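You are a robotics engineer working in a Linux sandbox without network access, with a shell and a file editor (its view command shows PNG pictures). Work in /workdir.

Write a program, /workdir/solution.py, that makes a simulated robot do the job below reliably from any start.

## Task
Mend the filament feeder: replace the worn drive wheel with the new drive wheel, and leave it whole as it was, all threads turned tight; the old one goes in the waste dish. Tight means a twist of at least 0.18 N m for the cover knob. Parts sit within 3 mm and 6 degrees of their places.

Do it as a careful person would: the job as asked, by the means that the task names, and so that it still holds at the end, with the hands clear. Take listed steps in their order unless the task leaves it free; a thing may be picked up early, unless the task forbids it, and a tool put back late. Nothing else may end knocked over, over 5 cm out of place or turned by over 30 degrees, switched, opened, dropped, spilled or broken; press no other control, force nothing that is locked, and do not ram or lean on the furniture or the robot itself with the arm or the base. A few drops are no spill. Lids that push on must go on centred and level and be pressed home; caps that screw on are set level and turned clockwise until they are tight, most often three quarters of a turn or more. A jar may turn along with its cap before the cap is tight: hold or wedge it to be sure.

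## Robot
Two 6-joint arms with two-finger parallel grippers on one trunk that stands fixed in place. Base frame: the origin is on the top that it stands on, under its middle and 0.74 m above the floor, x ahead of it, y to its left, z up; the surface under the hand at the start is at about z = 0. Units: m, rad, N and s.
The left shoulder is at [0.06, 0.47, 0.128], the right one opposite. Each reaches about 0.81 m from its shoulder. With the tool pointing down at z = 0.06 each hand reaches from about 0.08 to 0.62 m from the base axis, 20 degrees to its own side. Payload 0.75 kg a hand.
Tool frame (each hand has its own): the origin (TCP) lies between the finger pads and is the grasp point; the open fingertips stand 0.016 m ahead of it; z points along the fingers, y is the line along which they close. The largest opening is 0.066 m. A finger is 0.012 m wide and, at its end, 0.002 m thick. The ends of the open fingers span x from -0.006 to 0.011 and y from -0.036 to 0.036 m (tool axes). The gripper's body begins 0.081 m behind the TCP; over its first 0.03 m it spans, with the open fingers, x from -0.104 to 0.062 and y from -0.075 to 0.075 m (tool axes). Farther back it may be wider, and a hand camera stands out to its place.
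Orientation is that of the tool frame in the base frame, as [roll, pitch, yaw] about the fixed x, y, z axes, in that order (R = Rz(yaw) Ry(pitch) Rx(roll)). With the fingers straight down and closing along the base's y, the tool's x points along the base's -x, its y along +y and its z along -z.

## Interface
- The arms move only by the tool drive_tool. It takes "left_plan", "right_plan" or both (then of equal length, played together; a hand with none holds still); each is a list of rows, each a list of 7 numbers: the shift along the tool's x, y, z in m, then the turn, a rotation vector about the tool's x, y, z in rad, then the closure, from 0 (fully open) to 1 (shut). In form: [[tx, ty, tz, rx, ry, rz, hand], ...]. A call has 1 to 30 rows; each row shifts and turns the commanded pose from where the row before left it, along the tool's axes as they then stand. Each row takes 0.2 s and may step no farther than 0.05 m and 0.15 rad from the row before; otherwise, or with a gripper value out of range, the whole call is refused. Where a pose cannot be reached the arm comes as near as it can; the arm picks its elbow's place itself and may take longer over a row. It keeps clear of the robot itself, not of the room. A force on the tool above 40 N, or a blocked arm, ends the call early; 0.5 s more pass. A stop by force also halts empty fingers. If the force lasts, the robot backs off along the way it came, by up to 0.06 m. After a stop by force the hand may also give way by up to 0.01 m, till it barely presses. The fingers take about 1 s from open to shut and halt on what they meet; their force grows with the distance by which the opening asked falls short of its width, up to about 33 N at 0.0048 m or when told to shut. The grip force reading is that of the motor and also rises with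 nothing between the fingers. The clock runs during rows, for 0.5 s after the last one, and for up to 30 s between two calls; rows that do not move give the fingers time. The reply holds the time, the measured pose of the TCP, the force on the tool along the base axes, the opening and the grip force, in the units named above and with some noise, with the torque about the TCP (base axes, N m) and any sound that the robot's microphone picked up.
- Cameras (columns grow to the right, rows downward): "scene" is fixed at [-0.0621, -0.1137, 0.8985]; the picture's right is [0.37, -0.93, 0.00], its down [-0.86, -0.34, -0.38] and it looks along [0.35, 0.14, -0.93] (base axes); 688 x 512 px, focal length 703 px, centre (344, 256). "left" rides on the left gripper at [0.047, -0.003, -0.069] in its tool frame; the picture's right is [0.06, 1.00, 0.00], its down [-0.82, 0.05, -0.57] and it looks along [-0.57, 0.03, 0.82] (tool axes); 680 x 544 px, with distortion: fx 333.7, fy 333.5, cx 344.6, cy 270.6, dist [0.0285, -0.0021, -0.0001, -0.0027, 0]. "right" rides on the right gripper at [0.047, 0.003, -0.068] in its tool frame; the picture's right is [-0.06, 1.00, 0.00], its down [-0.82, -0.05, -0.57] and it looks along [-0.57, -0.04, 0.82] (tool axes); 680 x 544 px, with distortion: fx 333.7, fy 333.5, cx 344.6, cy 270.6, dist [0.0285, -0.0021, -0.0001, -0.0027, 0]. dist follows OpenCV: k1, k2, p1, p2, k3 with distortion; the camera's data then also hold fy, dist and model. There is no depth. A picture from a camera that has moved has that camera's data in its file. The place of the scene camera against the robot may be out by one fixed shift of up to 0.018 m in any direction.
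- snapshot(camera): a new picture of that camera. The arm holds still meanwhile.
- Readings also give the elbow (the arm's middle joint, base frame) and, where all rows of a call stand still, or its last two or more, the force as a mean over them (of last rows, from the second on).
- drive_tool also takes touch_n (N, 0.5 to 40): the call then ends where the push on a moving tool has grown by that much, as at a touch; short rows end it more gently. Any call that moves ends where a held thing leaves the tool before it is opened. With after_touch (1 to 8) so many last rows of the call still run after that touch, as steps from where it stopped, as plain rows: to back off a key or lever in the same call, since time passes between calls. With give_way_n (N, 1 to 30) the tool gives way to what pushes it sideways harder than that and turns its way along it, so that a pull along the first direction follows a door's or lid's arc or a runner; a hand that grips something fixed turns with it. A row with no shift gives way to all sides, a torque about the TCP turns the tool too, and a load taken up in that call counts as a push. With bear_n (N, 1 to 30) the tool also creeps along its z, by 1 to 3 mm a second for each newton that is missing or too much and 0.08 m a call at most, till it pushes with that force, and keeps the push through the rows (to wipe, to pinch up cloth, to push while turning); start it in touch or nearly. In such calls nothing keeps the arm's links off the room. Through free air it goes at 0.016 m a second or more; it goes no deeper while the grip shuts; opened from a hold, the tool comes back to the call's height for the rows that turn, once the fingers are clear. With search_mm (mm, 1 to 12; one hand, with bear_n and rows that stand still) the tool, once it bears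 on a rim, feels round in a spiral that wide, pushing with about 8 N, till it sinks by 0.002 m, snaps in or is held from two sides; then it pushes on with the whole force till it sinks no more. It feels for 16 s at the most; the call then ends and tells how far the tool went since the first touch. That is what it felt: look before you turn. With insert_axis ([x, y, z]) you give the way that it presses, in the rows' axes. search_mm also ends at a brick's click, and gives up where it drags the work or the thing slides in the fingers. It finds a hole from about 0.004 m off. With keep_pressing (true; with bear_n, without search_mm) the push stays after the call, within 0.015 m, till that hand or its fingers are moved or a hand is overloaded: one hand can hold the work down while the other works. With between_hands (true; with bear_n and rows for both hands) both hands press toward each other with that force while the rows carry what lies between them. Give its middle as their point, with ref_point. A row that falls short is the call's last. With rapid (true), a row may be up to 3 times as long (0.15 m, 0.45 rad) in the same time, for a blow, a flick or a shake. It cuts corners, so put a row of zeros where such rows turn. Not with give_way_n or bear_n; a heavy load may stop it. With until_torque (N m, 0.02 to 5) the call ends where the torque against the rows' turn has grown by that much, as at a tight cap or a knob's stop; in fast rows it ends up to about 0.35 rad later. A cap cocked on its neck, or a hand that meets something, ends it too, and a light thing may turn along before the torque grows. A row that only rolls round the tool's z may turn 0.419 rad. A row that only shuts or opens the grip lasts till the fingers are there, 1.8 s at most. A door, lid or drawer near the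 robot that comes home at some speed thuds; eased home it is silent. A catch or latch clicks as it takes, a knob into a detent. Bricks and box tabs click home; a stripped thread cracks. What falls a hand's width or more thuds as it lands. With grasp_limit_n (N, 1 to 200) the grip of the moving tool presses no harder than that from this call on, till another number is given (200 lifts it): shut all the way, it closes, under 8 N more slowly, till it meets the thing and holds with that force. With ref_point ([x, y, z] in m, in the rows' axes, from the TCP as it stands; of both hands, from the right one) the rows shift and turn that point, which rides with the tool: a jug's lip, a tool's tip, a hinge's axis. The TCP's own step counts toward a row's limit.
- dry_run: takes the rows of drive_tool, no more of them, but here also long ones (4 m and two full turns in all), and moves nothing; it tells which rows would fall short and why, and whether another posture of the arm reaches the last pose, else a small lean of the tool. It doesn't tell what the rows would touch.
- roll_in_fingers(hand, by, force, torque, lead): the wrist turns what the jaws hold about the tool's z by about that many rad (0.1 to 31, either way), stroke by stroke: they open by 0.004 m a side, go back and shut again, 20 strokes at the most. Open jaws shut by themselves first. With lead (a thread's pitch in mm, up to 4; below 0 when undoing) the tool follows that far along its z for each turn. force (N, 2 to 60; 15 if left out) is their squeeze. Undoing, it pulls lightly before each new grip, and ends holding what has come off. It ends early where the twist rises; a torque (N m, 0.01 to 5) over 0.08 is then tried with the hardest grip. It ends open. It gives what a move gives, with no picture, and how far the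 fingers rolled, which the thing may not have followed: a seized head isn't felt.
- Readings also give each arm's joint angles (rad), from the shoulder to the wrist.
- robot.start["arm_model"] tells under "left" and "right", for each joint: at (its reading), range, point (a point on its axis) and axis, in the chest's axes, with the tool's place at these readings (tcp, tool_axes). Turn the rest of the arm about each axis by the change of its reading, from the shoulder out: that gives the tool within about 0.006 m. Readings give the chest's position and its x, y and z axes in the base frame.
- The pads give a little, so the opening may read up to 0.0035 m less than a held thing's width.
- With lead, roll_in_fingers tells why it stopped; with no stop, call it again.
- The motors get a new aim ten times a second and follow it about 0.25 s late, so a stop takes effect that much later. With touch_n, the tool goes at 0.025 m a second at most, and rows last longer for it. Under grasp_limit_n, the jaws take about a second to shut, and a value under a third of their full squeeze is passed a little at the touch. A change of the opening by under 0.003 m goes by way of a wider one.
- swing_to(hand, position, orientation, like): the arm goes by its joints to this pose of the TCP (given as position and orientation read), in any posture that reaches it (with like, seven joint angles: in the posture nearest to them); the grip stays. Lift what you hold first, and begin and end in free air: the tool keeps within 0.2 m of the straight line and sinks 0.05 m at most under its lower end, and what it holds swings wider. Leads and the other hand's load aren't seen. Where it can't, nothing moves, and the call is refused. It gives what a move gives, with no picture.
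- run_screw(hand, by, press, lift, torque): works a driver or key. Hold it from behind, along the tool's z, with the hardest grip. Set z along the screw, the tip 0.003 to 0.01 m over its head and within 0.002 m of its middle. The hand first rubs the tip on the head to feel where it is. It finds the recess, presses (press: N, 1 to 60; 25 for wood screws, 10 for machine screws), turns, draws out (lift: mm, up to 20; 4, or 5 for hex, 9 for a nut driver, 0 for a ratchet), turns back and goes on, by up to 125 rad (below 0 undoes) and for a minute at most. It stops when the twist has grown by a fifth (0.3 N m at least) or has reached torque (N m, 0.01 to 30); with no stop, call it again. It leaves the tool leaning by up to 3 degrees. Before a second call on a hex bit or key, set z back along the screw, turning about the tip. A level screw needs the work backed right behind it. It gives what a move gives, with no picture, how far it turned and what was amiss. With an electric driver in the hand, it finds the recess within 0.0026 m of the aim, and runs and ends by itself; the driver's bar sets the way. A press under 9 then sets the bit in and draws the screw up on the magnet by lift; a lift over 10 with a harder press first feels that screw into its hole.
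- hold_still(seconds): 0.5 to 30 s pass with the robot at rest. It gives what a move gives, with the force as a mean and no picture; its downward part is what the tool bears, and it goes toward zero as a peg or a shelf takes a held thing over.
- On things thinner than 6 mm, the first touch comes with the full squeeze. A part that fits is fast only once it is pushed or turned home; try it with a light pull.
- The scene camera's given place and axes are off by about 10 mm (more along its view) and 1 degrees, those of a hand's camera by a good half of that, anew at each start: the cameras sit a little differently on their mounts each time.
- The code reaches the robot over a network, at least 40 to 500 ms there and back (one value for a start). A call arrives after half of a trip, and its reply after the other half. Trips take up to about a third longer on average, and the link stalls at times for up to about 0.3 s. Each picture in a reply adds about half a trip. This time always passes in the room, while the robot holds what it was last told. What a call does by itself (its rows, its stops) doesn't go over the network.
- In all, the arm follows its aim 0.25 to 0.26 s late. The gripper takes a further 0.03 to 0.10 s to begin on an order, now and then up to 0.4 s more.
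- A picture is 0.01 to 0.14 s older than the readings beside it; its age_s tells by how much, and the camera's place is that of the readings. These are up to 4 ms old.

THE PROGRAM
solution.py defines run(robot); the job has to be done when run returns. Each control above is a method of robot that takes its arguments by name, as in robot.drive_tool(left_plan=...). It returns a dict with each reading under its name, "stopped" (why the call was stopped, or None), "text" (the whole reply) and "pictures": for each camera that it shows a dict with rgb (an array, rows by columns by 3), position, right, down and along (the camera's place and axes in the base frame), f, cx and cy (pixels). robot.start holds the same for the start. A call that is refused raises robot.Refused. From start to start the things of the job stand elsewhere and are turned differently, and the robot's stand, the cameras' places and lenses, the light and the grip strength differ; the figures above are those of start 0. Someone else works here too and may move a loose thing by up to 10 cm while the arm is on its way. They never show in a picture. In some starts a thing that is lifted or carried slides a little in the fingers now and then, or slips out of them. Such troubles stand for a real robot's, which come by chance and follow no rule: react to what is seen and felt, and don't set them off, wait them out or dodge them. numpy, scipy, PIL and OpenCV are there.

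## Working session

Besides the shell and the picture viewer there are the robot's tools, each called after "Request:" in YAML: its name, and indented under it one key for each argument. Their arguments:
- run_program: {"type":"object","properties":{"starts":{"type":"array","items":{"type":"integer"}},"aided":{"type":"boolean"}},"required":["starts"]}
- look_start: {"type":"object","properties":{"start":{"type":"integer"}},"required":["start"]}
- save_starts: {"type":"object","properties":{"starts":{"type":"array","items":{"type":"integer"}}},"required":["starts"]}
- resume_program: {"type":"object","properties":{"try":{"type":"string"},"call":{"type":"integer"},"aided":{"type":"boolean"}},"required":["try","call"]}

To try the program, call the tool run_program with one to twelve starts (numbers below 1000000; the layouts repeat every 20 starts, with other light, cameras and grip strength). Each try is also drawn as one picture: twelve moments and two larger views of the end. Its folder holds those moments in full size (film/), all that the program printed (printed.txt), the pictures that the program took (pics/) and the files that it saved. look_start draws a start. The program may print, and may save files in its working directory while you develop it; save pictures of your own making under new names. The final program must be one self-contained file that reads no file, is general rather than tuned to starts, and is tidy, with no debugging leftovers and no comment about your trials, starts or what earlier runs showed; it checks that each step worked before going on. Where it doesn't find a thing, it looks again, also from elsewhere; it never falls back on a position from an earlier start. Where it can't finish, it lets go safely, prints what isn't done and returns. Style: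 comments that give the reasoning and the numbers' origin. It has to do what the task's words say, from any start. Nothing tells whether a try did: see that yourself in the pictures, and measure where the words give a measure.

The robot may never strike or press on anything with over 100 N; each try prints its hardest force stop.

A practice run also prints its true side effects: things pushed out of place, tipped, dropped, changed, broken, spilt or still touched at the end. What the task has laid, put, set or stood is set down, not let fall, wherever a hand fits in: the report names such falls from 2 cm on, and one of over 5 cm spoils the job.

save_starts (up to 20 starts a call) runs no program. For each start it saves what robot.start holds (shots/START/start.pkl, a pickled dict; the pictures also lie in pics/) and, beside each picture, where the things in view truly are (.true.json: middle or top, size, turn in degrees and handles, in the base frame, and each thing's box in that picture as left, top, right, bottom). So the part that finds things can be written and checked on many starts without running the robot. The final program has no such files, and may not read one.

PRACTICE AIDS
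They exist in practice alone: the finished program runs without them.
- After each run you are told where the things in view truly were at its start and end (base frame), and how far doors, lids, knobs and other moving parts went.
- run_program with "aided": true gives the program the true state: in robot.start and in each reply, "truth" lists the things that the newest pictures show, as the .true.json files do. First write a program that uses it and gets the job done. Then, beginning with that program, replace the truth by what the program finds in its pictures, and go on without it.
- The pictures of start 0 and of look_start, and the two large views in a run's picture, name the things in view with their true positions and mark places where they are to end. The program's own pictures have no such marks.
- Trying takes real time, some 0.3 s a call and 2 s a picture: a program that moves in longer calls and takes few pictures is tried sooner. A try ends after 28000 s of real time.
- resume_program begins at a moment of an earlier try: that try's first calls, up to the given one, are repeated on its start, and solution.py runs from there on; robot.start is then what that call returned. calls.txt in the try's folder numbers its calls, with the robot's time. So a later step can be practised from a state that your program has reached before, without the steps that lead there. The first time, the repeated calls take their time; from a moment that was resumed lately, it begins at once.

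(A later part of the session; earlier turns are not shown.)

```bash
cd /workdir; cat src/b_arm.py src/c_things.py src/z_dev.py
```

```text
# ------------------------------------------------------------------ the hands

OPENING = 0.066             # widest opening
TIP = 0.016                 # the fingertips stand this far ahead of the TCP
WRIST = 2.85                # the roll joint ends at 3.05 rad
JOINTS = [0, 1, 3, 4, 5, 6]  # the third of the seven joint readings is a dummy
# By how much (rad) each joint trails its command through friction; measured with small steps.
DEAD_BAND = np.array([0.0025, 0.019, 0.006, 0.002, 0.003, 0.0025])
# Steps (rad) below which a joint is left alone. The wrist's joints move in jerks of 0.006 rad,
# over a millimetre at the fingertips, so fine work lets the hand lean rather than use them.
LEAST_STEP = np.array([0.0005, 0.003, 0.001, 0.006, 0.006, 0.006])
LEAST_FINE_STEP = np.array([0.0005, 0.003, 0.001, 0.025, 0.025, 0.008])


def finger_edges():
    """Outline of the open fingers' ends in the tool's frame, measured in hand pictures."""
    edges = []
    for side in (-1, 1):
        near, far = np.array([0.00855, side * 0.033, TIP]), np.array([-0.0016, side * 0.033, TIP])
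        back = near + [0, side * 0.00125, 0]
        outer, inner = np.array([0.244, side * 0.2885, -1]), np.array([-0.177, 0, -1])
        for a, b, step in ((back + 0.013 * outer, back + 0.002 * outer, 0.0007),
                           (0.85 * near + 0.15 * far, 0.15 * near + 0.85 * far, 0.0006),
                           (far + 0.003 * inner, far + 0.022 * inner, 0.0012)):
            edges.append(line(a, b, step) if side < 0 else line(b, a, step))
    return np.vstack(edges)


def finger_corners(width, side):
    """The corners of a wedge that holds one finger, in the tool's frame."""
    return np.array([(x, side * (width / 2 + y), TIP - back)
                     for back, xs, thick in ((0, (-0.0018, 0.0087), 0.0015), (0.07, (-0.015, 0.027), 0.024))
                     for x in xs for y in (0, thick)])


class Arm:
    """One arm. Its poses are true ones: the readings, corrected by what the camera has shown."""

    def __init__(self, robot, side):
        self.robot, self.side = robot, side
        model = robot.start["arm_model"][side]
        chest = np.array(robot.start["chest position"])
        self.home = np.array(model["at"])[JOINTS]
        self.pivots = np.array(model["point"])[JOINTS] + chest
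        self.axes = np.array(model["axis"])[JOINTS]
        self.axes /= norm(self.axes, axis=1)[:, None]
        self.home_tool = frame(Rotation.from_matrix(np.array(model["tool_axes"]).T).as_matrix(),
                               model["tcp"] + chest)
        self.shoulder, self.wrist = self.pivots[1], apply(inv(self.home_tool), self.pivots[4])
        self.sense = np.sign(self.axes[0, 2])   # the two arms count their upright joints opposite ways
        self.slack = np.zeros(6)      # command minus reading, joint by joint
        self.error = np.zeros(6)      # true minus read pose, in axes that swing with the arm
        self.closure = 0.0
        self.note(robot.start)
        self.stated_mount = inv(self.reading) @ View(robot.start["pictures"][side]).pose
        self.mount = self.stated_mount

    # ---- kinematics

    def forward(self, q):
        """Tool pose and Jacobian at these joint angles."""
        T, axes, pivots = np.eye(4), [], []
        for axis, pivot, angle in zip(self.axes, self.pivots, q - self.home):
            axes.append(T[:3, :3] @ axis)
            pivots.append(apply(T, pivot))
            R = turn(axis * angle)
            T = T @ frame(R, pivot - R @ pivot)
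        T = T @ self.home_tool
        return T, np.c_[np.cross(axes, T[:3, 3] - np.array(pivots)), axes].T

    @staticmethod
    def gap(T, goal):
        return np.r_[goal[:3, 3] - T[:3, 3], rotvec(goal[:3, :3] @ T[:3, :3].T)]

    def inverse(self, goal, q):
        for _ in range(30):
            T, J = self.forward(q)
            gap = self.gap(T, goal)
            if norm(gap) < 1e-6:
                return q
            step = np.linalg.solve(J.T @ J + 1e-6 * np.eye(6), J.T @ gap)
            q = q + step * min(1, 0.3 / norm(step))
        raise Trouble(f"a place is beyond the {self.side} arm's reach")

    def bearing(self, point):
        return np.arctan2(point[1] - self.shoulder[1], point[0] - self.shoulder[0])

    def wrist_at(self, T):
        """About where the wrist's roll joint stands at this pose."""
        return wrap(self.bearing(T[:3, 3]) - heading_of(T))

    def span(self, point):
        return norm(np.asarray(point)[:2] - self.shoulder[:2])

    def overreach(self, T):
        """By how much a pose is too far out. Upper arm and forearm span 0.597 m with the elbow still bent."""
        wrist = apply(self.corrected(T, -1), self.wrist) - self.shoulder
        return max(0.0, norm(wrist[:2]) - np.sqrt(0.597 ** 2 - wrist[2] ** 2))

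    def within_reach(self, T):
        return shift(*yaw_turn(self.bearing(T[:3, 3])) @ [-self.overreach(T), 0, 0]) @ T

    def corrected(self, T, sign):
        swing = yaw_turn(self.bearing(T[:3, 3]))
        return frame(turn(sign * swing @ self.error[3:]) @ T[:3, :3], T[:3, 3] + sign * swing @ self.error[:3])

    @property
    def pose(self):
        return self.corrected(self.reading, 1)

    def level_by(self, T):
        """Learn the readings' error in height and lean from a thing that stands on the table.

        T is the pose of the thing's foot in the camera's frame.
        """
        up = (self.reading @ self.mount @ T)[:3, 2]
        self.error[3:] = np.cross(up, [0, 0, 1]) @ yaw_turn(self.bearing(self.reading[:3, 3]))
        self.error[2] -= (self.camera @ T)[2, 3]

    # ---- talking to the robot

    def note(self, reply):
        self.reply = reply
        R = Rotation.from_euler("xyz", reply[self.side + "_orientation"]).as_matrix()
        self.reading = frame(R, reply[self.side + "_position"])
        self.q = self.inverse(self.reading, np.array(reply[self.side + "_joint angles"])[JOINTS])
        self.width = reply[self.side + "_gripper_width"]
        self.upthrust, self.twist = reply[self.side + "_force"][2], reply[self.side + "_torque"][2]

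    def drive(self, rows, **options):
        try:
            self.note(self.robot.drive_tool(**{self.side + "_plan": rows}, **options))
        except self.robot.Refused as refusal:
            raise Trouble(f"a move was refused: {refusal}") from refusal
        return not self.reply["stopped"]

    def send(self, commands):
        """Command these joint angles in turn; rows are steps from the last commanded pose."""
        last, rows = self.forward(self.q + self.slack)[0], []
        for command in commands:
            T = self.forward(command)[0]
            step = inv(last) @ T
            x = np.r_[step[:3, 3], rotvec(step[:3, :3])]
            n = int(max(norm(x[:3]) / 0.045, norm(x[3:]) / 0.14)) + 1
            rows += [[*map(float, x / n), self.closure]] * n
            last = T
        rows.append([0.0] * 6 + [self.closure])
        for first in range(0, len(rows), 30):
            if not self.drive(rows[first:first + 30]):
                self.slack = np.zeros(6)
                raise Trouble(f"the {self.side} arm stopped: {self.reply['stopped']}")
        self.slack = commands[-1] - self.q

    def between(self, start, goal, step=0.025):
        """Poses on the straight way. The wrist has no half turn to spare, so it may go the long way round."""
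        yaw = np.diff([self.bearing(T[:3, 3]) - self.wrist_at(T) for T in (start, goal)])[0]
        way, lean = goal[:3, 3] - start[:3, 3], rotvec(yaw_turn(-yaw) @ goal[:3, :3] @ start[:3, :3].T)
        n = int(max(norm(way) / step, (abs(yaw) + norm(lean)) / 0.12)) + 1
        return [frame(yaw_turn(share * yaw) @ turn(share * lean) @ start[:3, :3], start[:3, 3] + share * way)
                for share in np.arange(1, n + 1) / n]

    def move(self, goal, step=0.025, least=LEAST_STEP, touching=False):
        """Go straight to a true pose, each joint being led by its dead band."""
        poses = self.between(self.reading, self.corrected(goal, -1), step)
        before, q, commands = self.q, self.q, []
        for T in poses:
            change = self.inverse(T, q) - q
            if len(poses) == 1:
                change = self.clean_step(change, least)
            lead = np.sign(change) * (np.abs(change) * len(poses) > 0.0005)
            q = q + change
            commands.append(q + lead * DEAD_BAND)
        self.send(commands)
        # In free air a joint trails by its dead band at the most, and by just that if it slid.
        # Counting so makes the next command reach farther for a joint that fell short.
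        if not touching:
            slid = lead * (self.q - before) > 0.004
            self.slack = np.where(slid, lead * DEAD_BAND, self.slack.clip(-DEAD_BAND, DEAD_BAND))

    def clean_step(self, change, least):
        """Let the other joints make up for steps too small to take, favouring the fingertips' sideways place."""
        T, J = self.forward(self.q)
        J[:3] += np.cross(J[3:].T, TIP * T[:3, 2]).T
        weighted = J / np.array([0.3, 0.3, 1, 10, 10, 10])[:, None]
        wanted, free = weighted @ change, np.ones(6, bool)
        while np.any(small := free & (np.abs(change) < least)):
            free[3 + np.flatnonzero(small[3:]) if small[3:].any() else small] = False    # the wrist's first
            change = np.zeros(6)
            if free.any():
                change[free] = np.linalg.lstsq(weighted[:, free], wanted, rcond=None)[0]
        return change

    def lower(self, depth, step=0.0025):
        """Go straight down by up to `depth`, and tell whether something stopped the tool.

        Far out the arm is soft and a touch shows as a stall. Near the shoulder it is stiff and
        the force tells sooner: friction alone stays under 6 N in such steps.
        """
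        top, down, sunk = self.pose, 0.0, 0.0
        while sunk < depth:
            down, before = max(down, sunk) + step, sunk
            self.move(shift(z=-down) @ top, least=LEAST_FINE_STEP, touching=True)
            sunk = top[2, 3] - self.pose[2, 3]
            if sunk - before < step / 2 and self.upthrust > 12 or sunk - before < step / 3 and down - sunk > 0.005:
                return True
        return False

    def feel_for_peg(self):
        """Press lightly, and circle till the held part sinks onto its peg."""
        self.drive([[0.0] * 6 + [self.closure]] * 6, bear_n=8, search_mm=4)
        self.slack = np.zeros(6)

    def ease(self):
        """Stop pushing: command the joints to where they are."""
        self.send([self.q])

    def settle(self, goal):
        """Correct the pose by the readings, as far as the joints' stiction allows."""
        for _ in range(3):
            gap = self.gap(self.pose, goal)
            if norm(gap[:2]) < 0.0012 and abs(gap[2]) < 0.0025 and norm(gap[3:]) < 0.04:
                return
            self.move(goal)

    def grip(self, opening):
        """Set the fingers to this opening; 0 shuts them on whatever they meet."""
        self.closure = float(np.clip(1 - opening / OPENING, 0, 1))
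        command = self.q + self.slack
        self.drive([[0.0] * 6 + [self.closure]] * 2)
        self.slack = command - self.q
        return self.width

    def roll(self, angle, pace=0.4, **options):
        """Turn the wrist alone; a positive angle is clockwise seen from above."""
        n = int(abs(angle) / pace) + 1
        command = self.q + self.slack
        rows = [[0.0] * 5 + [float(angle / n), self.closure]] * n + [[0.0] * 6 + [self.closure]]
        done = self.drive(rows, **options)
        self.slack = (command - self.q) * done
        self.slack[5] = 0
        return done

    def look(self):
        view = View(self.robot.snapshot(camera=self.side)["pictures"][self.side])
        view.pose = self.camera
        return view

    @property
    def camera(self):
        return self.pose @ self.mount

    def find_mount(self):
        """The camera sits some millimetres off its stated place: measure it on the open fingers.

        Returns its pose in the tool's frame, and the share of the fingers' edges that were found.
        """
        view, edges = self.look(), finger_edges()
        shade = np.log(view.img.mean(2) + 8)
        T = inv(self.stated_mount)
        across = edge_pixels(view, T, edges)[2]
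        side, depth = np.arange(-0.018, 0.0181, 0.001), np.arange(-0.022, 0.0221, 0.002)
        offsets = np.stack(np.meshgrid(side, side, depth), -1).reshape(-1, 3)
        best = []
        for chunk in np.array_split(offsets, 4):
            at = view.pixel(apply(T, edges[:, :3])[None] + chunk[:, None])
            best.append(np.clip(sample(shade, at + 4 * across) - sample(shade, at - 4 * across), -0.6, 0.6).mean(1))
        T = frame(None, offsets[np.concatenate(best).argmax()]) @ T
        T, share = fit_edges(view, T, lambda T: edges, (6, 4, 2), [0.02] * 3 + [0.003] * 3)
        return inv(T), share


# ------------------------------------------------------------------ the things

# All sizes are in millimetres and were measured in hand-camera pictures. A thing's frame lies at
# its foot; the feeder's lies under the shaft, with x along the filament's way.
PIN, STUD = (33.5, 10.5), (0, -20.4)


def peg(x, y, zs, radius, tip):
    """A pin whose last two millimetres taper to the radius `tip`."""
    top = ring(x, y, zs[1], tip, 14)
    return [Solid(ring(x, y, zs[0], radius), ring(x, y, zs[1] - 2, radius), top), Mark(top)]


def feeder_shape():
    shape = [Mark([(-53.8, -44.1, 12.9), (53.8, -44.1, 12.9), (53.8, 44.1, 12.9), (-53.8, 44.1, 12.9)], vague=0.7),
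             block((-30, 30), (-21, 21), (12.9, 51.7), drawn=False),                    # the motor
             Solid(*[ring(x, y, z, 4, 16) for x in (-36, 36) for y in (-22.8, 24.6) for z in (51.7, 59.6)], vague=0.2),
             cylinder(0, 18.8, (62.7, 70.35), 7.2), Mark(ring(0, 18.8, 70.35, 3.05)),   # the idler
             cylinder(*STUD, (59.6, 78), 4.7), *peg(*STUD, (78, 99.5), 2.87, 2.05),
             *peg(0, 0, (59.6, 77), 2.45, 1.6)]                                         # the shaft
    for end in (-1, 1):     # guide block, pin, brass fitting, blue collar and the plate's screw
        shape += [block((end * 28.4, end * 38.9), (1.2, 19.6), (59.6, 78), vague=0.15),
                  *peg(end * PIN[0], PIN[1], (78, 88.2), 2.5, 1.5),
                  Solid(*[ring(66.8, 10.4, end * x, 4.47, 6)[:, ::-1] for x in (38.9, 48.6)]),
                  Solid(*[ring(66.8, 10.4, end * x, 3.65)[:, ::-1] for x in (48.6, 51)]),
                  Mark(ring(end * 42, 0, 12.9, 4.15), vague=0.3)]
    return shape


def wheel_shape(radius, z=0.0):
    """A wheel's teeth are too fine to follow: it passes for a cylinder of their mean radius."""
    return [cylinder(0, 0, (z, z + 14.8), radius, vague=0.25), Mark(ring(0, 0, z + 14.8, 2.7))]


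def cover_shape(z=0.0):
    holes = ((0, 0, 6.5), (*PIN, 3.1), (-PIN[0], PIN[1], 3.1), (*STUD, 3.4))
    return [block((-40, 40), (-26.9, 25.1), (z, z + 8))] + [Mark(ring(x, y, z + 8, r)) for x, y, r in holes]


def knob_shape():
    angles = np.radians(36 * np.arange(10)[:, None] + [-11.2, -7.7, 7.7, 11.2]).ravel()
    lobes = np.tile([12.0, 13.53, 13.53, 12.0], 10)[:, None] * np.c_[np.cos(angles), np.sin(angles)]
    foot, skirt, top = (np.c_[lobes, np.full(40, z)] for z in (0, 0.3, 13.3))
    return [Mark(foot), Mark(top), Solid(skirt, top, drawn=False), Mark(ring(0, 0, 13.3, 3.3))]


def dish_shape(height):
    return [Mark([(x, y, height) for x, y in ((-60, -50), (60, -50), (60, 50), (-60, 50))])]


def pole_shape():
    return [Mark(ring(0, 0, z, 60 if z < 50 else 24, 12)) for z in range(0, 500, 25)]


class Thing:
    """Something on the table. `pose` is that of its foot, as last seen."""

    def __init__(self, name, shape, size, hues=()):
        self.name, self.shape, self.size, self.hues = name, shape, np.array(size) / 1000, hues
        self.pose = None

    def candidates(self, view, z=0.0, tolerance=1.0, hidden=False):
        """Poses of the patches that have its colour and size, for a foot at the height z.

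        Those of just the right size come first, and among them the nearest to its last place.
        """
        last, found = np.zeros(2) if self.pose is None else self.pose[:2, 3], []
        for rank, hue in enumerate(self.hues):
            for pose, *sides in patches(view, hue, z + 0.6 * self.size[2], hidden):
                excess = sides - self.size[:2]
                excess[0] -= np.clip(excess[0], 0, self.size[2])    # seen aslant, its height adds to its length
                misfit = np.abs(excess).max() / (0.0035 + 0.06 * self.size[1])
                if misfit < tolerance:
                    found.append(((rank, misfit > 1, norm(pose[:2, 3] - last)), shift(z=z) @ pose))
        return [pose for _, pose in sorted(found, key=lambda pair: pair[0])]

    def gap_to(self, points):
        """How far these points lie outside its outline, seen from above."""
        return norm(np.maximum(np.abs(apply(inv(self.pose), points)[..., :2]) - self.size[:2] / 2, 0), axis=-1)


class Part(Thing):
    """A part of the feeder.

    seat: its foot in the feeder's frame; free: the height from which it is clear of its pegs;
    holes: where those go through it; pinch: where the fingertips take it; lead: how far the hand
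    stands off that place toward its camera; width: the opening read when it is held; opening:
    the one to come down round it with; turns: those at which it looks different; grips: the
    hand's headings, against the part, at which the pads lie well on it; headings: those, against
    the feeder, at which the fingers have room on its seat.
    """

    def __init__(self, name, shape, size, hues, place, *,
                 seat, free, holes, pinch, lead=0, width, opening, turns, grips, headings):
        super().__init__(name, shape, size, hues)
        self.place = place
        self.seat, self.pinch, self.holes = (np.array(points) / 1000 for points in (seat, pinch, holes))
        self.free, self.lead, self.width, self.opening = np.array([free, lead, width, opening]) / 1000
        self.turns, self.grips, self.headings = (np.radians(angles) for angles in (turns, grips, headings))
        self.middle = np.array([*self.pinch[:2], self.size[2] / 2])

    def facing_up(self, T):
        """Each part looks the same upside down: of its two poses, the one whose z axis points up."""
        return T if T[2, 2] > 0 else T @ frame(turn([0, np.pi, 0]), (0, 0, self.size[2]))

    def postures(self, T):
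        """Poses in which it leans, or lies on its side, where it would stand at T."""
        poses = []
        for tilt, ways in ((0.45, 8), (0.95, 8), (np.pi / 2, 16)):
            rise = self.size[1] / 2 * np.sin(tilt) + self.size[2] / 2 * (np.cos(tilt) - 1)
            for way in np.arange(8) / ways * 2 * np.pi:
                lean = turn(yaw_turn(way) @ [tilt, 0, 0])
                poses += [shift(z=rise) @ tipped(pose, lean, apply(T, self.middle)) for pose in turned(T, self.turns)]
        return poses

    def grasp(self, pose, heading, lean=0.0):
        """The tool's pose that pinches it: as straight down as the closing line allows, then leant about that."""
        across = pose[:3, :3] @ hanging((0, 0, 0), heading)[:3, 1]
        ahead = np.cross(across, [0, 0, -1])
        ahead /= norm(ahead) + 1e-9
        R = np.c_[ahead, across, np.cross(ahead, across)] @ turn([0, lean, 0])
        # A leaning finger reaches lower by its corner, 6 mm off its middle line.
        middle = apply(pose, self.middle) + [0, 0, 0.006 * abs(np.sin(lean))]
        return frame(R, middle) @ shift(self.lead, 0, self.middle[2] - self.pinch[2] - TIP)


import pickle as _pk, os as _os, time as _time, copy as _copy
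_run=run
def _pack(out):
    o=dict(out)
    if o.get('pictures'): o['pictures']={k:dict(p,rgb=cv2.imencode('.png',p['rgb'])[1]) for k,p in o['pictures'].items()}
    return o
def _unpack(out):
    o=dict(out)
    if o.get('pictures'): o['pictures']={k:dict(p,rgb=cv2.imdecode(p['rgb'],1)) for k,p in o['pictures'].items()}
    return o
_THINGS=('worn','new','cover','knob','feeder','waste','spares')
def _state(j):
    plain=lambda o,skip=():{k:_copy.deepcopy(v) for k,v in vars(o).items() if k not in skip and isinstance(v,(np.ndarray,float,int,str,bool,np.generic,type(None)))}
    return dict(arms=[plain(a) for a in j.arms],things={n:{k:v for k,v in plain(getattr(j,n)).items() if k in('pose','place')} for n in _THINGS},
                job=plain(j,('arm','held')),arm=j.arms.index(j.arm) if j.arm else None,table=dict(plain(j.table),img=j.table.img.astype(np.uint8)))
def _restore(j,st):
    for a,d in zip(j.arms,st['arms']): vars(a).update(d)
    for n,d in st['things'].items(): vars(getattr(j,n)).update({k:FEEDER if isinstance(v,str) and v=='on the feeder' else v for k,v in d.items()})
    vars(j).update(st['job']);j.arm=None if st['arm'] is None else j.arms[st['arm']]
    j.table=View.__new__(View);vars(j.table).update(st['table']);j.table.img=j.table.img.astype(np.float32)
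    p=([p for p in j.parts if p.place==HAND]+[j.new])[0];j.put(p,p.place)
class _Spy:
    def __init__(s,r):
        s.r=r;s.Refused=r.Refused;s.n=0;s.start=r.start
        if REPLAY:
            s.start=_unpack(_pk.load(open('/workdir/runs/%s/states.pkl'%REPLAY[0],'rb'))['start']);s.n=_N[0]=REPLAY[1]
        _LOG.append(('start',_pack(s.start)));_STATES['start']=_LOG[0][1]
    def __getattr__(s,k):
        def f(**kw):
            s.n+=1;_N[0]=s.n
            out=getattr(s.r,k)(**kw);_LOG.append(('call',s.n,k,kw,_pack(out)))
            for ln in out.get('text','').split('\n'):
                if ln and not ln.startswith(('left_','right_','time_s','chest','left joints','right joints','stops so far')) and k!='snapshot': print('   >',ln[:300])
            return out
        return f
_LOG=[];_N=[0];_STATES={}
_look=Arm.look
def _l(self):
    v=_look(self)
    _LOG.append(('look',_N[0],self.side,dict(pose=self.pose,mount=self.mount,reading=self.reading,width=self.width)))
    return v
Arm.look=_l
_advance=Job.advance
def _a(self,part):
    _STATES[_N[0]]=_state(self);print("STEP",part.name,part.place)
    return _advance(self,part)
Job.advance=_a
_survey=Job.survey
def _s(self):
    if not REPLAY: return _survey(self)
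    _restore(self,_pk.load(open('/workdir/runs/%s/states.pkl'%REPLAY[0],'rb'))[REPLAY[1]])
    for a in self.arms:
        if a.side+'_position' in self.robot.r.start: a.note(self.robot.r.start)
    if 'TEST' in globals(): TEST(self);raise SystemExit
Job.survey=_s
_print=print
_DEV=[]
def print(*a,**k):
    if not _DEV: _DEV.append(open('dev.txt','w',buffering=1))
    _print('[%d]'%_N[0],*a,file=_DEV[0])
    if a and isinstance(a[0],str) and not a[0].startswith((' ','STEP','mount','scene')): _print('[%d]'%_N[0],*a,**k)
def run(robot):
    np.set_printoptions(precision=2, suppress=True, linewidth=160)
    try: _run(_Spy(robot))
    finally: _pk.dump(_LOG,open('log.pkl','wb'));_pk.dump(_STATES,open('states.pkl','wb'))
```

```bash
cd /workdir; cat src/a_base.py; cat build.sh stress.py tq.py dv.py ev.py
```

```text
from contextlib import suppress
from copy import copy
from functools import cache, cached_property

import cv2
import numpy as np
from scipy.spatial import ConvexHull
from scipy.spatial.transform import Rotation

inv, norm = np.linalg.inv, np.linalg.norm


class Trouble(Exception):
    """A step could not be done."""


# ------------------------------------------------------------------ frames

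def frame(rotation=None, position=(0, 0, 0)):
    T = np.eye(4)
    T[:3, 3] = position
    if rotation is not None:
        T[:3, :3] = rotation
    return T


def shift(x=0.0, y=0.0, z=0.0):
    return frame(None, (x, y, z))


def turn(rotvec):
    return Rotation.from_rotvec(rotvec).as_matrix()


def rotvec(R):
    return Rotation.from_matrix(R).as_rotvec()


def yaw_turn(angle):
    return turn([0, 0, angle])


def twist(x):
    return frame(turn(x[3:]), x[:3])


def apply(T, points):
    return np.asarray(points, float) @ T[:3, :3].T + T[:3, 3]


def wrap(angle):
    return (angle + np.pi) % (2 * np.pi) - np.pi


def standing(position, yaw=0.0):
    return frame(yaw_turn(yaw), position)


def yaw_of(T):
    return np.arctan2(T[1, 0], T[0, 0])


def upright(T, height):
    """The standing pose that agrees with T at this height over its foot."""
    return standing(apply(T, (0, 0, height)) - (0, 0, height), yaw_of(T))


def hanging(position, heading):
    """Tool pose with the fingers straight down and the camera looking toward `heading`."""
    return frame(yaw_turn(heading) @ np.diag([-1.0, 1.0, -1.0]), position)


def heading_of(T):
    return np.arctan2(-T[0, 1], T[1, 1])


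def tilt_of(T):
    """The angle between a frame's z axis and the plumb line."""
    return np.arccos(min(1.0, abs(T[2, 2])))


def tipped(T, R, pivot):
    """A pose, turned by R about a point."""
    return frame(R, pivot - R @ pivot) @ T


def turned(T, angles):
    return [T @ standing((0, 0, 0), angle) for angle in angles]


# ------------------------------------------------------------------ shapes

def line(a, b, step=0.0012, vague=0.0):
    """Rows of points along a straight edge: place, tangent, and by how much light may shift the edge."""
    a, b = np.array(a, float), np.array(b, float)
    n = max(1, round(norm(b - a) / step))
    points = a + ((np.arange(n) + 0.5) / n)[:, None] * (b - a)
    return np.c_[points, np.tile([*(b - a) / norm(b - a), vague], (n, 1))]


class Mark:
    """A closed line on a surface, given by its corners in millimetres."""

    def __init__(self, corners, vague=0.0):
        self.corners = np.asarray(corners) / 1000
        self.edges = np.vstack([line(a, b, vague=vague / 1000)
                                for a, b in zip(self.corners, np.roll(self.corners, 1, 0))])

    def shows(self, eye):
        return self.edges

    def hides(self, points, eye):
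        return np.zeros(len(points), bool)

    def gap_to(self, points):
        return np.inf


class Solid:
    """A convex body, given by its corners in millimetres. One that isn't `drawn` only hides things."""

    def __init__(self, *corners, vague=0.0, drawn=True):
        self.corners, self.drawn = np.vstack(corners) / 1000, drawn
        hull = ConvexHull(self.corners)
        self.planes = np.unique(hull.equations.round(7), axis=0)
        edges, faces = [], []
        for i, (triangle, neighbours) in enumerate(zip(hull.simplices, hull.neighbors)):
            for k, j in enumerate(neighbours):
                if i < j and hull.equations[i, :3] @ hull.equations[j, :3] < 0.9999:
                    edges.append(line(*self.corners[np.delete(triangle, k)], vague=vague / 1000))
                    faces += [hull.equations[[i, j], :3]] * len(edges[-1])
        self.edges, self.faces = np.vstack(edges), np.array(faces)
        self.sharp = (self.faces[:, 0] * self.faces[:, 1]).sum(1) < 0.6

    def shows(self, eye):
        """Its outline, and the sharp edges that face the eye."""
        facing = np.einsum("nkj,nj->nk", self.faces, eye - self.edges[:, :3]) > 0
        return self.edges[self.drawn & ((facing[:, 0] != facing[:, 1]) | (facing[:, 0] & self.sharp))]

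    def hides(self, points, eye):
        """Which points have this body, less a skin of 0.1 mm, between them and the eye."""
        out = points @ self.planes[:, :3].T + self.planes[:, 3] + 0.0001
        gain = self.planes[:, :3] @ eye + self.planes[:, 3] + 0.0001 - out
        cross = -out / np.where(gain == 0, 1e-12, gain)
        return np.where(gain < 0, cross, 0).max(1).clip(0) < np.where(gain >= 0, cross, 1).min(1)

    def gap_to(self, points):
        """How far the nearest of these points lies outside, at the least."""
        return (points @ self.planes[:, :3].T + self.planes[:, 3]).max(-1).min()


def seen_edges(shape, T):
    """The edges of a shape (a list of solids and marks) that a camera sees, T being its pose there."""
    eye = inv(T)[:3, 3]
    edges = np.vstack([piece.shows(eye) for piece in shape])
    return edges[~np.any([piece.hides(edges[:, :3], eye) for piece in shape], axis=0)]


def corners_of(shape):
    return np.vstack([piece.corners for piece in shape])


def ring(x, y, z, radius, n=None):
    """The corners of a level polygon; with n left out, enough of them to pass for a circle."""
    n = n or int(10 + 2.5 * radius)
    a = np.arange(n) / n * 2 * np.pi
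    return np.c_[x + radius * np.cos(a), y + radius * np.sin(a), np.full(n, z)]


def block(xs, ys, zs, **options):
    return Solid([(x, y, z) for x in xs for y in ys for z in zs], **options)


def cylinder(x, y, zs, radius, **options):
    return Solid(*[ring(x, y, z, radius) for z in zs], **options)


# ------------------------------------------------------------------ pictures

SEARCH_BLUR = 2.0   # pixels
# Hues in degrees, once the table is taken for grey; they keep within 15 degrees in any light.
RED, YELLOW, GREEN, TEAL, ANY = 0, 42, 125, 182, None


class View:
    """One picture with its lens model; `pose` is the camera's pose in the base frame."""

    def __init__(self, picture):
        self.img = cv2.GaussianBlur(picture["rgb"].astype(np.float32), (0, 0), 0.8)
        self.focal = np.array([picture["f"], picture.get("fy", picture["f"])], float)
        self.centre = np.array([picture["cx"], picture["cy"]], float)
        self.dist = np.array(picture.get("dist", np.zeros(5)), float)
        axes = np.array([picture["right"], picture["down"], picture["along"]], float).T
        self.pose = frame(Rotation.from_matrix(axes).as_matrix(), picture["position"])
        self.clear = np.zeros(self.img.shape[:2], np.uint8)     # 1 where nothing is in the way
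        self.clear[4:-4, 4:-4] = 1

    @cached_property
    def slopes(self):
        """How clearly the colour changes at each pixel, from 0 to 1, in each of six directions."""
        smooth = cv2.GaussianBlur(self.img, (0, 0), SEARCH_BLUR)
        gx, gy = (cv2.Sobel(smooth, -1, *d, scale=1 / 8) for d in ((1, 0), (0, 1)))
        slopes = np.array([norm(np.cos(a) * gx + np.sin(a) * gy, axis=2) for a in np.arange(6) * np.pi / 6])
        return slopes / (slopes + 4)

    def pixel(self, P):
        """Pixels of points given in the camera's frame."""
        depth = np.maximum(P[..., 2], 0.005)
        x, y = P[..., 0] / depth, P[..., 1] / depth
        k1, k2, p1, p2, k3 = self.dist
        r = np.minimum(x * x + y * y, 4)
        g = 1 + r * (k1 + r * (k2 + r * k3))
        bent = [x * g + 2 * p1 * x * y + p2 * (r + 2 * x * x),
                y * g + p1 * (r + 2 * y * y) + 2 * p2 * x * y]
        return np.stack(bent, -1) * self.focal + self.centre

    def on_level(self, pixels, z):
        """Where these pixels' rays meet the height z."""
        K = np.array([[self.focal[0], 0, self.centre[0]], [0, self.focal[1], self.centre[1]], [0, 0, 1]])
        flat = cv2.undistortPoints(np.asarray(pixels, float).reshape(-1, 1, 2), K, self.dist).reshape(-1, 2)
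        rays = np.c_[flat, np.ones(len(flat))] @ self.pose[:3, :3].T
        return self.pose[:3, 3] + rays * ((z - self.pose[2, 3]) / rays[:, 2])[:, None]

    @cached_property
    def tints(self):
        """Hue, saturation and brightness of each pixel against the table, the palest large surface."""
        top = self.img.max(2)
        pale = top - self.img.min(2) < 0.25 * top
        table = np.median(self.img[pale & (top >= np.median(top[pale]))], axis=0)
        return cv2.split(cv2.cvtColor(self.img / table, cv2.COLOR_RGB2HSV))

    def coloured(self, hue):
        hues, saturation, brightness = self.tints
        tolerance, least = {RED: (11, 0.42), YELLOW: (18, 0.35)}.get(hue, (24, 0.2))
        return (np.abs((hues - hue + 180) % 360 - 180) < tolerance) & (saturation > least) & (brightness > 0.15)

    def silhouette(self, points, margin=0):
        """The pixels within the convex hull of these points, or up to `margin` pixels outside it."""
        hull = cv2.convexHull(self.pixel(apply(inv(self.pose), points)).round().astype(np.int32))
        inside = cv2.fillConvexPoly(np.zeros_like(self.clear), hull, 1)
        return cv2.dilate(inside, np.ones((2 * margin + 1,) * 2)) > 0

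    def block_out(self, points):
        self.clear[self.silhouette(points, 4)] = 0

    def without(self, shape, T, z):
        """This picture less the edges of a shape at the pose T, and less its pieces that reach above z."""
        view, lines, seen = copy(self), np.zeros_like(self.clear), inv(self.pose) @ T
        lines[self.index(self.pixel(apply(seen, seen_edges(shape, seen)[:, :3])))] = 1
        view.clear = self.clear * (cv2.dilate(lines, np.ones((7, 7))) == 0)
        for corners in (apply(T, piece.corners) for piece in shape):
            if corners[:, 2].max() > z:
                view.block_out(corners)
        return view

    def share_of(self, hue, points):
        """How much of what is in sight within the hull of these points has this hue, glare aside."""
        glare = (self.tints[2] > 1) & ~self.coloured(hue)
        inside = self.silhouette(points) & (self.clear > 0) & ~glare
        return self.coloured(hue)[inside].sum() / max(1, inside.sum())

    def index(self, pixels):
        columns, rows = np.moveaxis(pixels.round().astype(int), -1, 0)
        return rows.clip(0, self.clear.shape[0] - 1), columns.clip(0, self.clear.shape[1] - 1)


def sample(img, pixels):
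    return cv2.remap(img, pixels[..., 0].astype(np.float32), pixels[..., 1].astype(np.float32),
                     cv2.INTER_CUBIC, borderMode=cv2.BORDER_REPLICATE)


def edge_pixels(view, T, edges):
    """Pixels of edge points, with the edge's direction and normal in the picture."""
    P = apply(T, edges[:, :3])
    at = view.pixel(P)
    along = view.pixel(P + 1e-4 * edges[:, 3:6] @ T[:3, :3].T) - at
    along /= norm(along, axis=1)[:, None] + 1e-12
    return at, along, np.c_[along[:, 1], -along[:, 0]]


def seek_edges(view, T, edges, reach):
    """For each model point, the nearest clear step in colour within `reach` pixels across the edge."""
    at, along, across = edge_pixels(view, T, edges)
    steps = np.arange(-reach - 1, reach + 1.01, 0.5)
    probes = at[:, None] + steps[None, :, None] * across[:, None]
    profile = sum(sample(view.img, probes + k * along[:, None]) for k in (-1, 0, 1)) / 3
    slope = norm(profile[:, 2:] - profile[:, :-2], axis=2) * view.clear[view.index(probes[:, 1:-1])]
    before, here, after, steps = slope[:, :-2], slope[:, 1:-1], slope[:, 2:], steps[2:-2]
    peaks = here * ((here >= before) & (here > after) & (before * after > 0))
    # Strength counts only up to a point, so that a glaring edge doesn't draw its faint neighbour to it.
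    best = np.arange(len(at)), (peaks / (peaks + 15) * np.exp(-0.5 * (steps / reach) ** 2)).argmax(1)
    vertex = 0.5 * (before[best] - after[best]) / (before[best] - 2 * here[best] + after[best] - 1e-9)
    offset = steps[best[1]] + 0.5 * np.clip(vertex, -1, 1)
    return at + offset[:, None] * across, across, peaks[best]


def fit_edges(view, guess, model, reaches, spread, least=0.5):
    """Refine a guess of a thing's pose in the camera's frame till its edges lie on the picture's.

    model(T) gives the edges in sight; `spread` holds the three shifts and three turns by which
    the guess may be off. Returns the pose and the share of the edges that were found in place.
    A few edges fit anywhere, so the share shrinks where less than the part `least` of them shows.
    """
    T, x, prior = guess, np.zeros(6), 1 / np.array(spread) ** 2
    for reach in reaches:
        edges = model(T)
        shown = view.clear[view.index(view.pixel(apply(T, edges[:, :3])))] > 0
        edges = edges[shown]
        if len(edges) < 30:
            return T, 0.0
        found, across, strength = seek_edges(view, T, edges, reach)
        seen = strength > 5     # grey levels a pixel; the grain stays below this
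        blur = np.hypot(0.5, edges[:, 6] * view.focal[0] / apply(T, edges[:, :3])[:, 2])

        def misfit(x):
            return ((view.pixel(apply(guess @ twist(x), edges[:, :3])) - found) * across).sum(1)

        for k in range(4):
            r = misfit(x)
            J = np.array([(misfit(x + 1e-6 * e) - r) / 1e-6 for e in np.eye(6)]).T
            # Neighbouring points err alike, so ten of them count for one.
            weight = seen / (10 * blur ** 2) / (1 + (r / np.maximum(1.3 * blur, reach / (2 + k))) ** 2) ** 2
            x = x - np.linalg.solve(J.T @ (J * weight[:, None]) + np.diag(prior),
                                    J.T @ (weight * r) + prior * x)
        T = guess @ twist(x)
    return T, np.average(seen & (np.abs(misfit(x)) < 2 * blur), weights=1 / blur) * min(1, shown.mean() / least)


def match(view, guesses, shape, span, spread, least=0.5):
    """Fit a shape that lies up to `span` aside of one of these poses.

    A grid of poses is scored by the picture's slopes across the shape's edges, and the best few
    are refined. Returns the pose and the share of the edges that were found in place.
    """
    eye, slopes, scored = inv(view.pose), np.where(view.clear, view.slopes, 0.3), []
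    for T in eye @ np.array(guesses):
        # Grid steps of two blur widths in the picture leave no edge farther than one from a grid pose.
        step = 2 * SEARCH_BLUR * max(0.05, apply(T, corners_of(shape))[:, 2].mean()) / view.focal[0]
        side = np.arange(-np.ceil(span / step), np.ceil(span / step) + 1) * step
        offsets = np.stack(np.meshgrid(side, side, [0.0]), -1).reshape(-1, 3) @ eye[:3, :3].T
        edges = seen_edges(shape, T)
        edges = edges[::len(edges) // 300 + 1]
        across = edge_pixels(view, T, edges)[2]
        way = np.round(np.arctan2(across[:, 1], across[:, 0]) / np.pi * 6).astype(int) % 6
        score = slopes[(way, *view.index(view.pixel(apply(T, edges[:, :3]) + offsets[:, None])))].mean(1)
        scored += [(score[k], shift(*offsets[k]) @ T) for k in np.argsort(score)[-2:]]
    best = [T for _, T in sorted(scored, key=lambda pair: -pair[0])]
    starts = ((best[0], (14, 10, 7, 4, 3, 2)), (best[0], (6, 4, 3, 2)), (best[1], (6, 4, 3, 2)),
              (eye @ guesses[0], (4, 3, 2, 2)))
    T, share = best_of(fit_edges(view, T, lambda T: seen_edges(shape, T), reaches, spread, least)
                       for T, reaches in starts)
    return view.pose @ T, share


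def best_of(fits):
    return max(fits, key=lambda fit: fit[1], default=(None, 0.0))


def patches(view, hue, z, hidden=False):
    """The patches of one hue, laid out at the height z: (pose, length, width) of each."""
    if hue is ANY:      # no hue to go by: whatever is lighter or darker than what lies round it
        brightness, reach = view.tints[2], int(0.06 * view.focal[0] / (view.pose[2, 3] - z)) | 1
        around = cv2.medianBlur(np.clip(100 * brightness, 1, 255).astype(np.uint8), min(reach, 201)) / 100
        mask = (brightness < 0.78 * around) | (brightness > 1.3 * around)
    else:
        mask = view.coloured(hue)
    mask = cv2.morphologyEx(np.where(hidden, 0, mask * view.clear), cv2.MORPH_OPEN, np.ones((2, 2)))
    mask = cv2.morphologyEx(mask, cv2.MORPH_CLOSE, np.ones((3, 3)))
    found = []
    for outline in cv2.findContours(mask, cv2.RETR_EXTERNAL, cv2.CHAIN_APPROX_SIMPLE)[0]:
        if cv2.contourArea(outline) >= 12:
            flat = view.on_level(cv2.convexHull(outline), z)[:, :2]
            middle, (length, width), angle = cv2.minAreaRect(flat.astype(np.float32))
            yaw = np.radians(angle) + (np.pi / 2 if width > length else 0)
            found.append((standing((*middle, 0), yaw), max(length, width), min(length, width)))
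    return found
#!/bin/sh
# usage: build.sh [REPLAY tuple]
cat src/a_base.py src/b_arm.py src/c_things.py src/d_job.py > solution.py
echo "REPLAY=${1:-None}" >> solution.py
cat src/z_dev.py >> solution.py
python3 -m py_compile solution.py

_adv2=Job.advance
_DROPPED=set()
_RNG=np.random.default_rng(int.from_bytes(_os.urandom(4),'big'))
def _stress(self,part):
    key=(part.name,self.new.place==FEEDER)
    if part.place==HAND and key not in _DROPPED:
        _DROPPED.add(key)
        if _RNG.random()<(0.9 if 'wheel' in part.name else 0.55):
            arm=self.arm;up=_RNG.uniform(0,max(0.02,TRAVEL-arm.pose[2,3]));off=_RNG.normal(size=2)*0.002
            arm.move(arm.within_reach(shift(*off,up)@arm.pose));print('DROP',part.name,(arm.pose@self.in_hand)[:3,3]*1000)
            arm.grip(min(OPENING,part.width+0.005));arm.width=0
            raise Trouble('test drop')
    return _adv2(self,part)
Job.advance=_stress
import sys,numpy as np
from dv import load
run,a,b=sys.argv[1],int(sys.argv[2]),int(sys.argv[3])
for e in load(run):
    if e[0]=='call' and a<=e[1]<=b and e[2]=='drive_tool':
        o=e[4];side='left' if 'left_plan' in e[3] else 'right';rows=np.array(e[3][side+'_plan'])
        t={x['name']:x for x in o.get('truth',[])}
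        k,f=t.get('cover knob',{}),t.get('filament feeder',{})
        print(e[1],'n%2d roll %6.1f dz %5.1f'%(len(rows),np.degrees(rows[:,5].sum()),rows[:,2].sum()*1000),'q6 %6.1f'%np.degrees(o[side+'_joint angles'][6]),'tw %5.2f'%o[side+'_torque'][2],'Fz %5.1f'%o[side+'_force'][2],'w %.4f'%o[side+'_gripper_width'],'g',o[side+'_grasp_force'],'knob-feeder',k.get('yaw',0)-f.get('yaw',0),'feeder',f.get('yaw'),(o['stopped'] or '')[:60])
import pickle,cv2,numpy as np,sys,glob
np.set_printoptions(precision=4, suppress=True, linewidth=170)
def load(run): return pickle.load(open(f'runs/{run}/log.pkl','rb'))
def looks(run):
    out=[]
    L=load(run);calls={e[1]:e for e in L if e[0]=='call'}
    for e in L:
        if e[0]=='look':
            d=dict(e[3]);p=d.get('pic') or calls[e[1]][4]['pictures'][e[2]]
            d['pic']=dict(p,rgb=cv2.imdecode(p['rgb'],1));d['n']=e[1];d['side']=e[2];d['truth']={o['name']:o for o in calls[e[1]][4].get('truth',[])};out.append(d)
    return out
def sheet(ims,cols,name='my/a.png'):
    ims=list(ims)
    while len(ims)%cols: ims.append(np.zeros_like(ims[0]))
    cv2.imwrite(name,np.vstack([np.hstack(ims[i:i+cols]) for i in range(0,len(ims),cols)]))
def show(run,ns=None,box=(140,0,540,400),k=1.0,cols=4):
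    ims=[]
    for d in looks(run):
        if (ns is None or d['n'] in ns) and d['side']!='scene':
            im=d['pic']['rgb'][box[1]:box[3],box[0]:box[2],::-1];im=cv2.resize(im,None,fx=k,fy=k,interpolation=cv2.INTER_CUBIC if k>1 else cv2.INTER_AREA)
            cv2.putText(im,str(d['n']),(4,18),0,.6,(0,0,255),2);ims.append(im)
    sheet(ims,cols)
"""events: true jumps of things between truth reports, per run"""
import sys,glob,numpy as np
from dv import load
for r in sorted(sum((glob.glob('runs/'+a+'*') for a in sys.argv[1:]),[])):
    L=load(r[5:]);last={};out=[]
    for e in L:
        if e[0]=='call':
            o=e[4]
            for t in o.get('truth',[]) or []:
                n=t['name'];c=np.array(t.get('centre',t.get('middle',[0,0,0])))
                if n in last and n!='waste' and 'cloth' not in n:
                    d=c-last[n][0]
                    tool=min(np.linalg.norm(np.array(o.get(s+'_position',[9,9,9]))-c) for s in('left','right')) if 'left_position' in o else 9
                    if np.linalg.norm(d[:2])>.012 and c[2]<.055 and last[n][0][2]<.055 and abs(d[2])<.008: out.append(f"  {n} calls {last[n][1]}->{e[1]} {last[n][0]}->{c} yaw {last[n][2]}->{t.get('yaw')}")
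                last[n]=(c,e[1],t.get('yaw'))
            if o.get('stopped') and 'torque' not in o['stopped']: out.append(f"  call {e[1]} {o['stopped'][:120]}")
    print(r);print('\n'.join(out))
```

```bash
cd /workdir; ./build.sh; ls runs | tail -20; for s in 409 415 419; do echo == $s; grep -n -E "STEP|Trouble|DROP|Done|Giving" runs/035_start$s/dev.txt | head -50; done
```

```text
034_start307
034_start308
034_start310
034_start311
034_start312
034_start313
034_start316
034_start318
035_start400
035_start403
035_start404
035_start405
035_start406
035_start408
035_start409
035_start413
035_start414
035_start415
035_start417
035_start419
== 409
6:[13] STEP knob on its seat
71:[123] DROP knob [372.56 -78.06 132.5 ]
73:[124] Trouble: test drop.
74:[126] STEP knob astray
78:[129] STEP cover on its seat
96:[146] DROP cover [350.68 -75.38 110.66]
97:[147] Trouble: test drop.
98:[149] STEP cover astray
136:[186] STEP cover on its seat
154:[202] STEP cover in the hand
161:[218] STEP worn wheel on its seat
179:[236] DROP worn wheel [349.   -79.8  123.58]
180:[237] Trouble: test drop.
181:[239] STEP worn wheel astray
212:[258] STEP worn wheel in the hand
219:[275] STEP new wheel on the table
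232:[290] DROP new wheel [156.03   7.72  77.12]
233:[291] Trouble: test drop.
234:[293] STEP new wheel astray
248:[307] STEP new wheel in the hand
278:[333] STEP cover on the table
290:[348] DROP cover [ 200.03 -129.81   80.31]
291:[349] Trouble: test drop.
292:[351] STEP cover astray
309:[364] STEP cover in the hand
329:[394] STEP knob on the table
341:[407] STEP knob in the hand
359:[432] STEP knob on its seat
469:[635] Trouble: the knob does not come off its thread.
471:[641] STEP knob astray
488:[646] STEP knob on its seat
598:[858] Trouble: the knob does not come off its thread.
600:[864] STEP knob astray
609:[867] STEP knob on its seat
720:[1089] Trouble: the knob does not come off its thread.
722:[1095] STEP knob astray
739:[1100] STEP knob on its seat
849:[1319] Trouble: the knob does not come off its thread.
852:[1325] STEP knob astray
860:[1328] STEP knob on its seat
970:[1542] Trouble: the knob does not come off its thread.
972:[1548] STEP knob astray
989:[1553] STEP knob on its seat
1099:[1760] Trouble: the knob does not come off its thread.
1101:[1766] STEP knob astray
1109:[1769] STEP knob on its seat
1223:[1983] Trouble: the knob does not come off its thread.
1225:[1989] STEP knob astray
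1242:[1994] STEP knob on its seat
1352:[2206] Trouble: the feeder is not where it was.
== 415
6:[13] STEP knob on its seat
71:[118] DROP knob [263.65 -30.71 121.35]
72:[119] Trouble: test drop.
73:[121] STEP knob astray
100:[140] STEP knob in the hand
107:[157] STEP cover on its seat
125:[175] DROP cover [245.29 -36.86 122.62]
126:[176] Trouble: test drop.
127:[178] STEP cover astray
131:[180] STEP worn wheel on its seat
149:[197] DROP worn wheel [249.59 -34.97  88.47]
150:[198] Trouble: test drop.
151:[200] STEP worn wheel astray
165:[208] Trouble: the worn wheel is not where it was.
166:[210] STEP worn wheel astray
202:[230] STEP worn wheel in the hand
209:[245] STEP new wheel on the table
222:[260] DROP new wheel [351.   -66.99  65.47]
223:[261] Trouble: test drop.
224:[263] STEP new wheel astray
236:[277] STEP new wheel in the hand
255:[301] STEP cover on the table
267:[317] STEP cover in the hand
288:[348] STEP knob on the table
300:[361] STEP knob in the hand
318:[386] STEP knob on its seat
430:[598] Trouble: the knob does not come off its thread.
432:[604] STEP knob astray
440:[607] STEP knob on its seat
550:[820] Trouble: the knob does not come off its thread.
552:[826] STEP knob astray
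560:[829] STEP knob on its seat
670:[1038] Trouble: the knob does not come off its thread.
672:[1044] STEP knob astray
689:[1049] STEP knob on its seat
799:[1254] Trouble: the knob does not come off its thread.
802:[1260] STEP knob astray
811:[1263] STEP knob on its seat
922:[1483] Trouble: the knob does not come off its thread.
924:[1489] STEP knob astray
941:[1494] STEP knob on its seat
1051:[1700] Trouble: the knob does not come off its thread.
1053:[1706] STEP knob astray
1061:[1709] STEP knob on its seat
1171:[1924] Trouble: the knob does not come off its thread.
1173:[1930] STEP knob astray
1190:[1935] STEP knob on its seat
1300:[2149] Trouble: the knob does not come off its thread.
1303:[2155] STEP knob astray
1311:[2158] STEP knob on its seat
== 419
6:[13] STEP knob on its seat
71:[117] DROP knob [385.01 -10.74 115.29]
73:[118] Trouble: test drop.
74:[120] STEP knob astray
78:[124] STEP cover on its seat
96:[140] STEP cover in the hand
103:[157] STEP worn wheel on its seat
121:[174] STEP worn wheel in the hand
128:[193] STEP new wheel on the table
139:[208] DROP new wheel [286.71 225.25  55.66]
140:[209] Trouble: test drop.
141:[211] STEP new wheel astray
153:[225] STEP new wheel in the hand
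160:[241] STEP new wheel on the table
173:[257] STEP new wheel in the hand
191:[282] STEP cover on the table
203:[296] STEP cover in the hand
232:[326] STEP knob on the table
243:[342] STEP knob in the hand
250:[358] STEP knob on the table
255:[367] Trouble: the knob is not where it was.
256:[369] STEP knob on the table
259:[373] STEP knob on the table
271:[387] STEP knob in the hand
278:[403] STEP knob on the table
290:[418] STEP knob in the hand
308:[441] STEP knob on its seat
418:[666] Trouble: the knob does not come off its thread.
420:[672] STEP knob astray
428:[675] STEP knob on its seat
539:[900] Trouble: the knob does not come off its thread.
541:[906] STEP knob astray
549:[909] STEP knob on its seat
659:[1116] Trouble: the knob does not come off its thread.
661:[1122] STEP knob astray
669:[1125] STEP knob on its seat
738:[1260] Trouble: the feeder is not where it was.
742:[1277] STEP knob astray
750:[1280] STEP knob on its seat
751:[1282] Trouble: a place is beyond the left arm's reach.
753:[1287] STEP knob astray
761:[1290] STEP knob on its seat
762:[1292] Trouble: a place is beyond the left arm's reach.
764:[1297] STEP knob astray
773:[1301] STEP knob on its seat
774:[1305] Trouble: a place is beyond the left arm's reach.
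776:[1310] STEP knob astray
784:[1313] STEP knob on its seat
785:[1315] Trouble: a place is beyond the left arm's reach.
787:[1320] STEP knob astray
```

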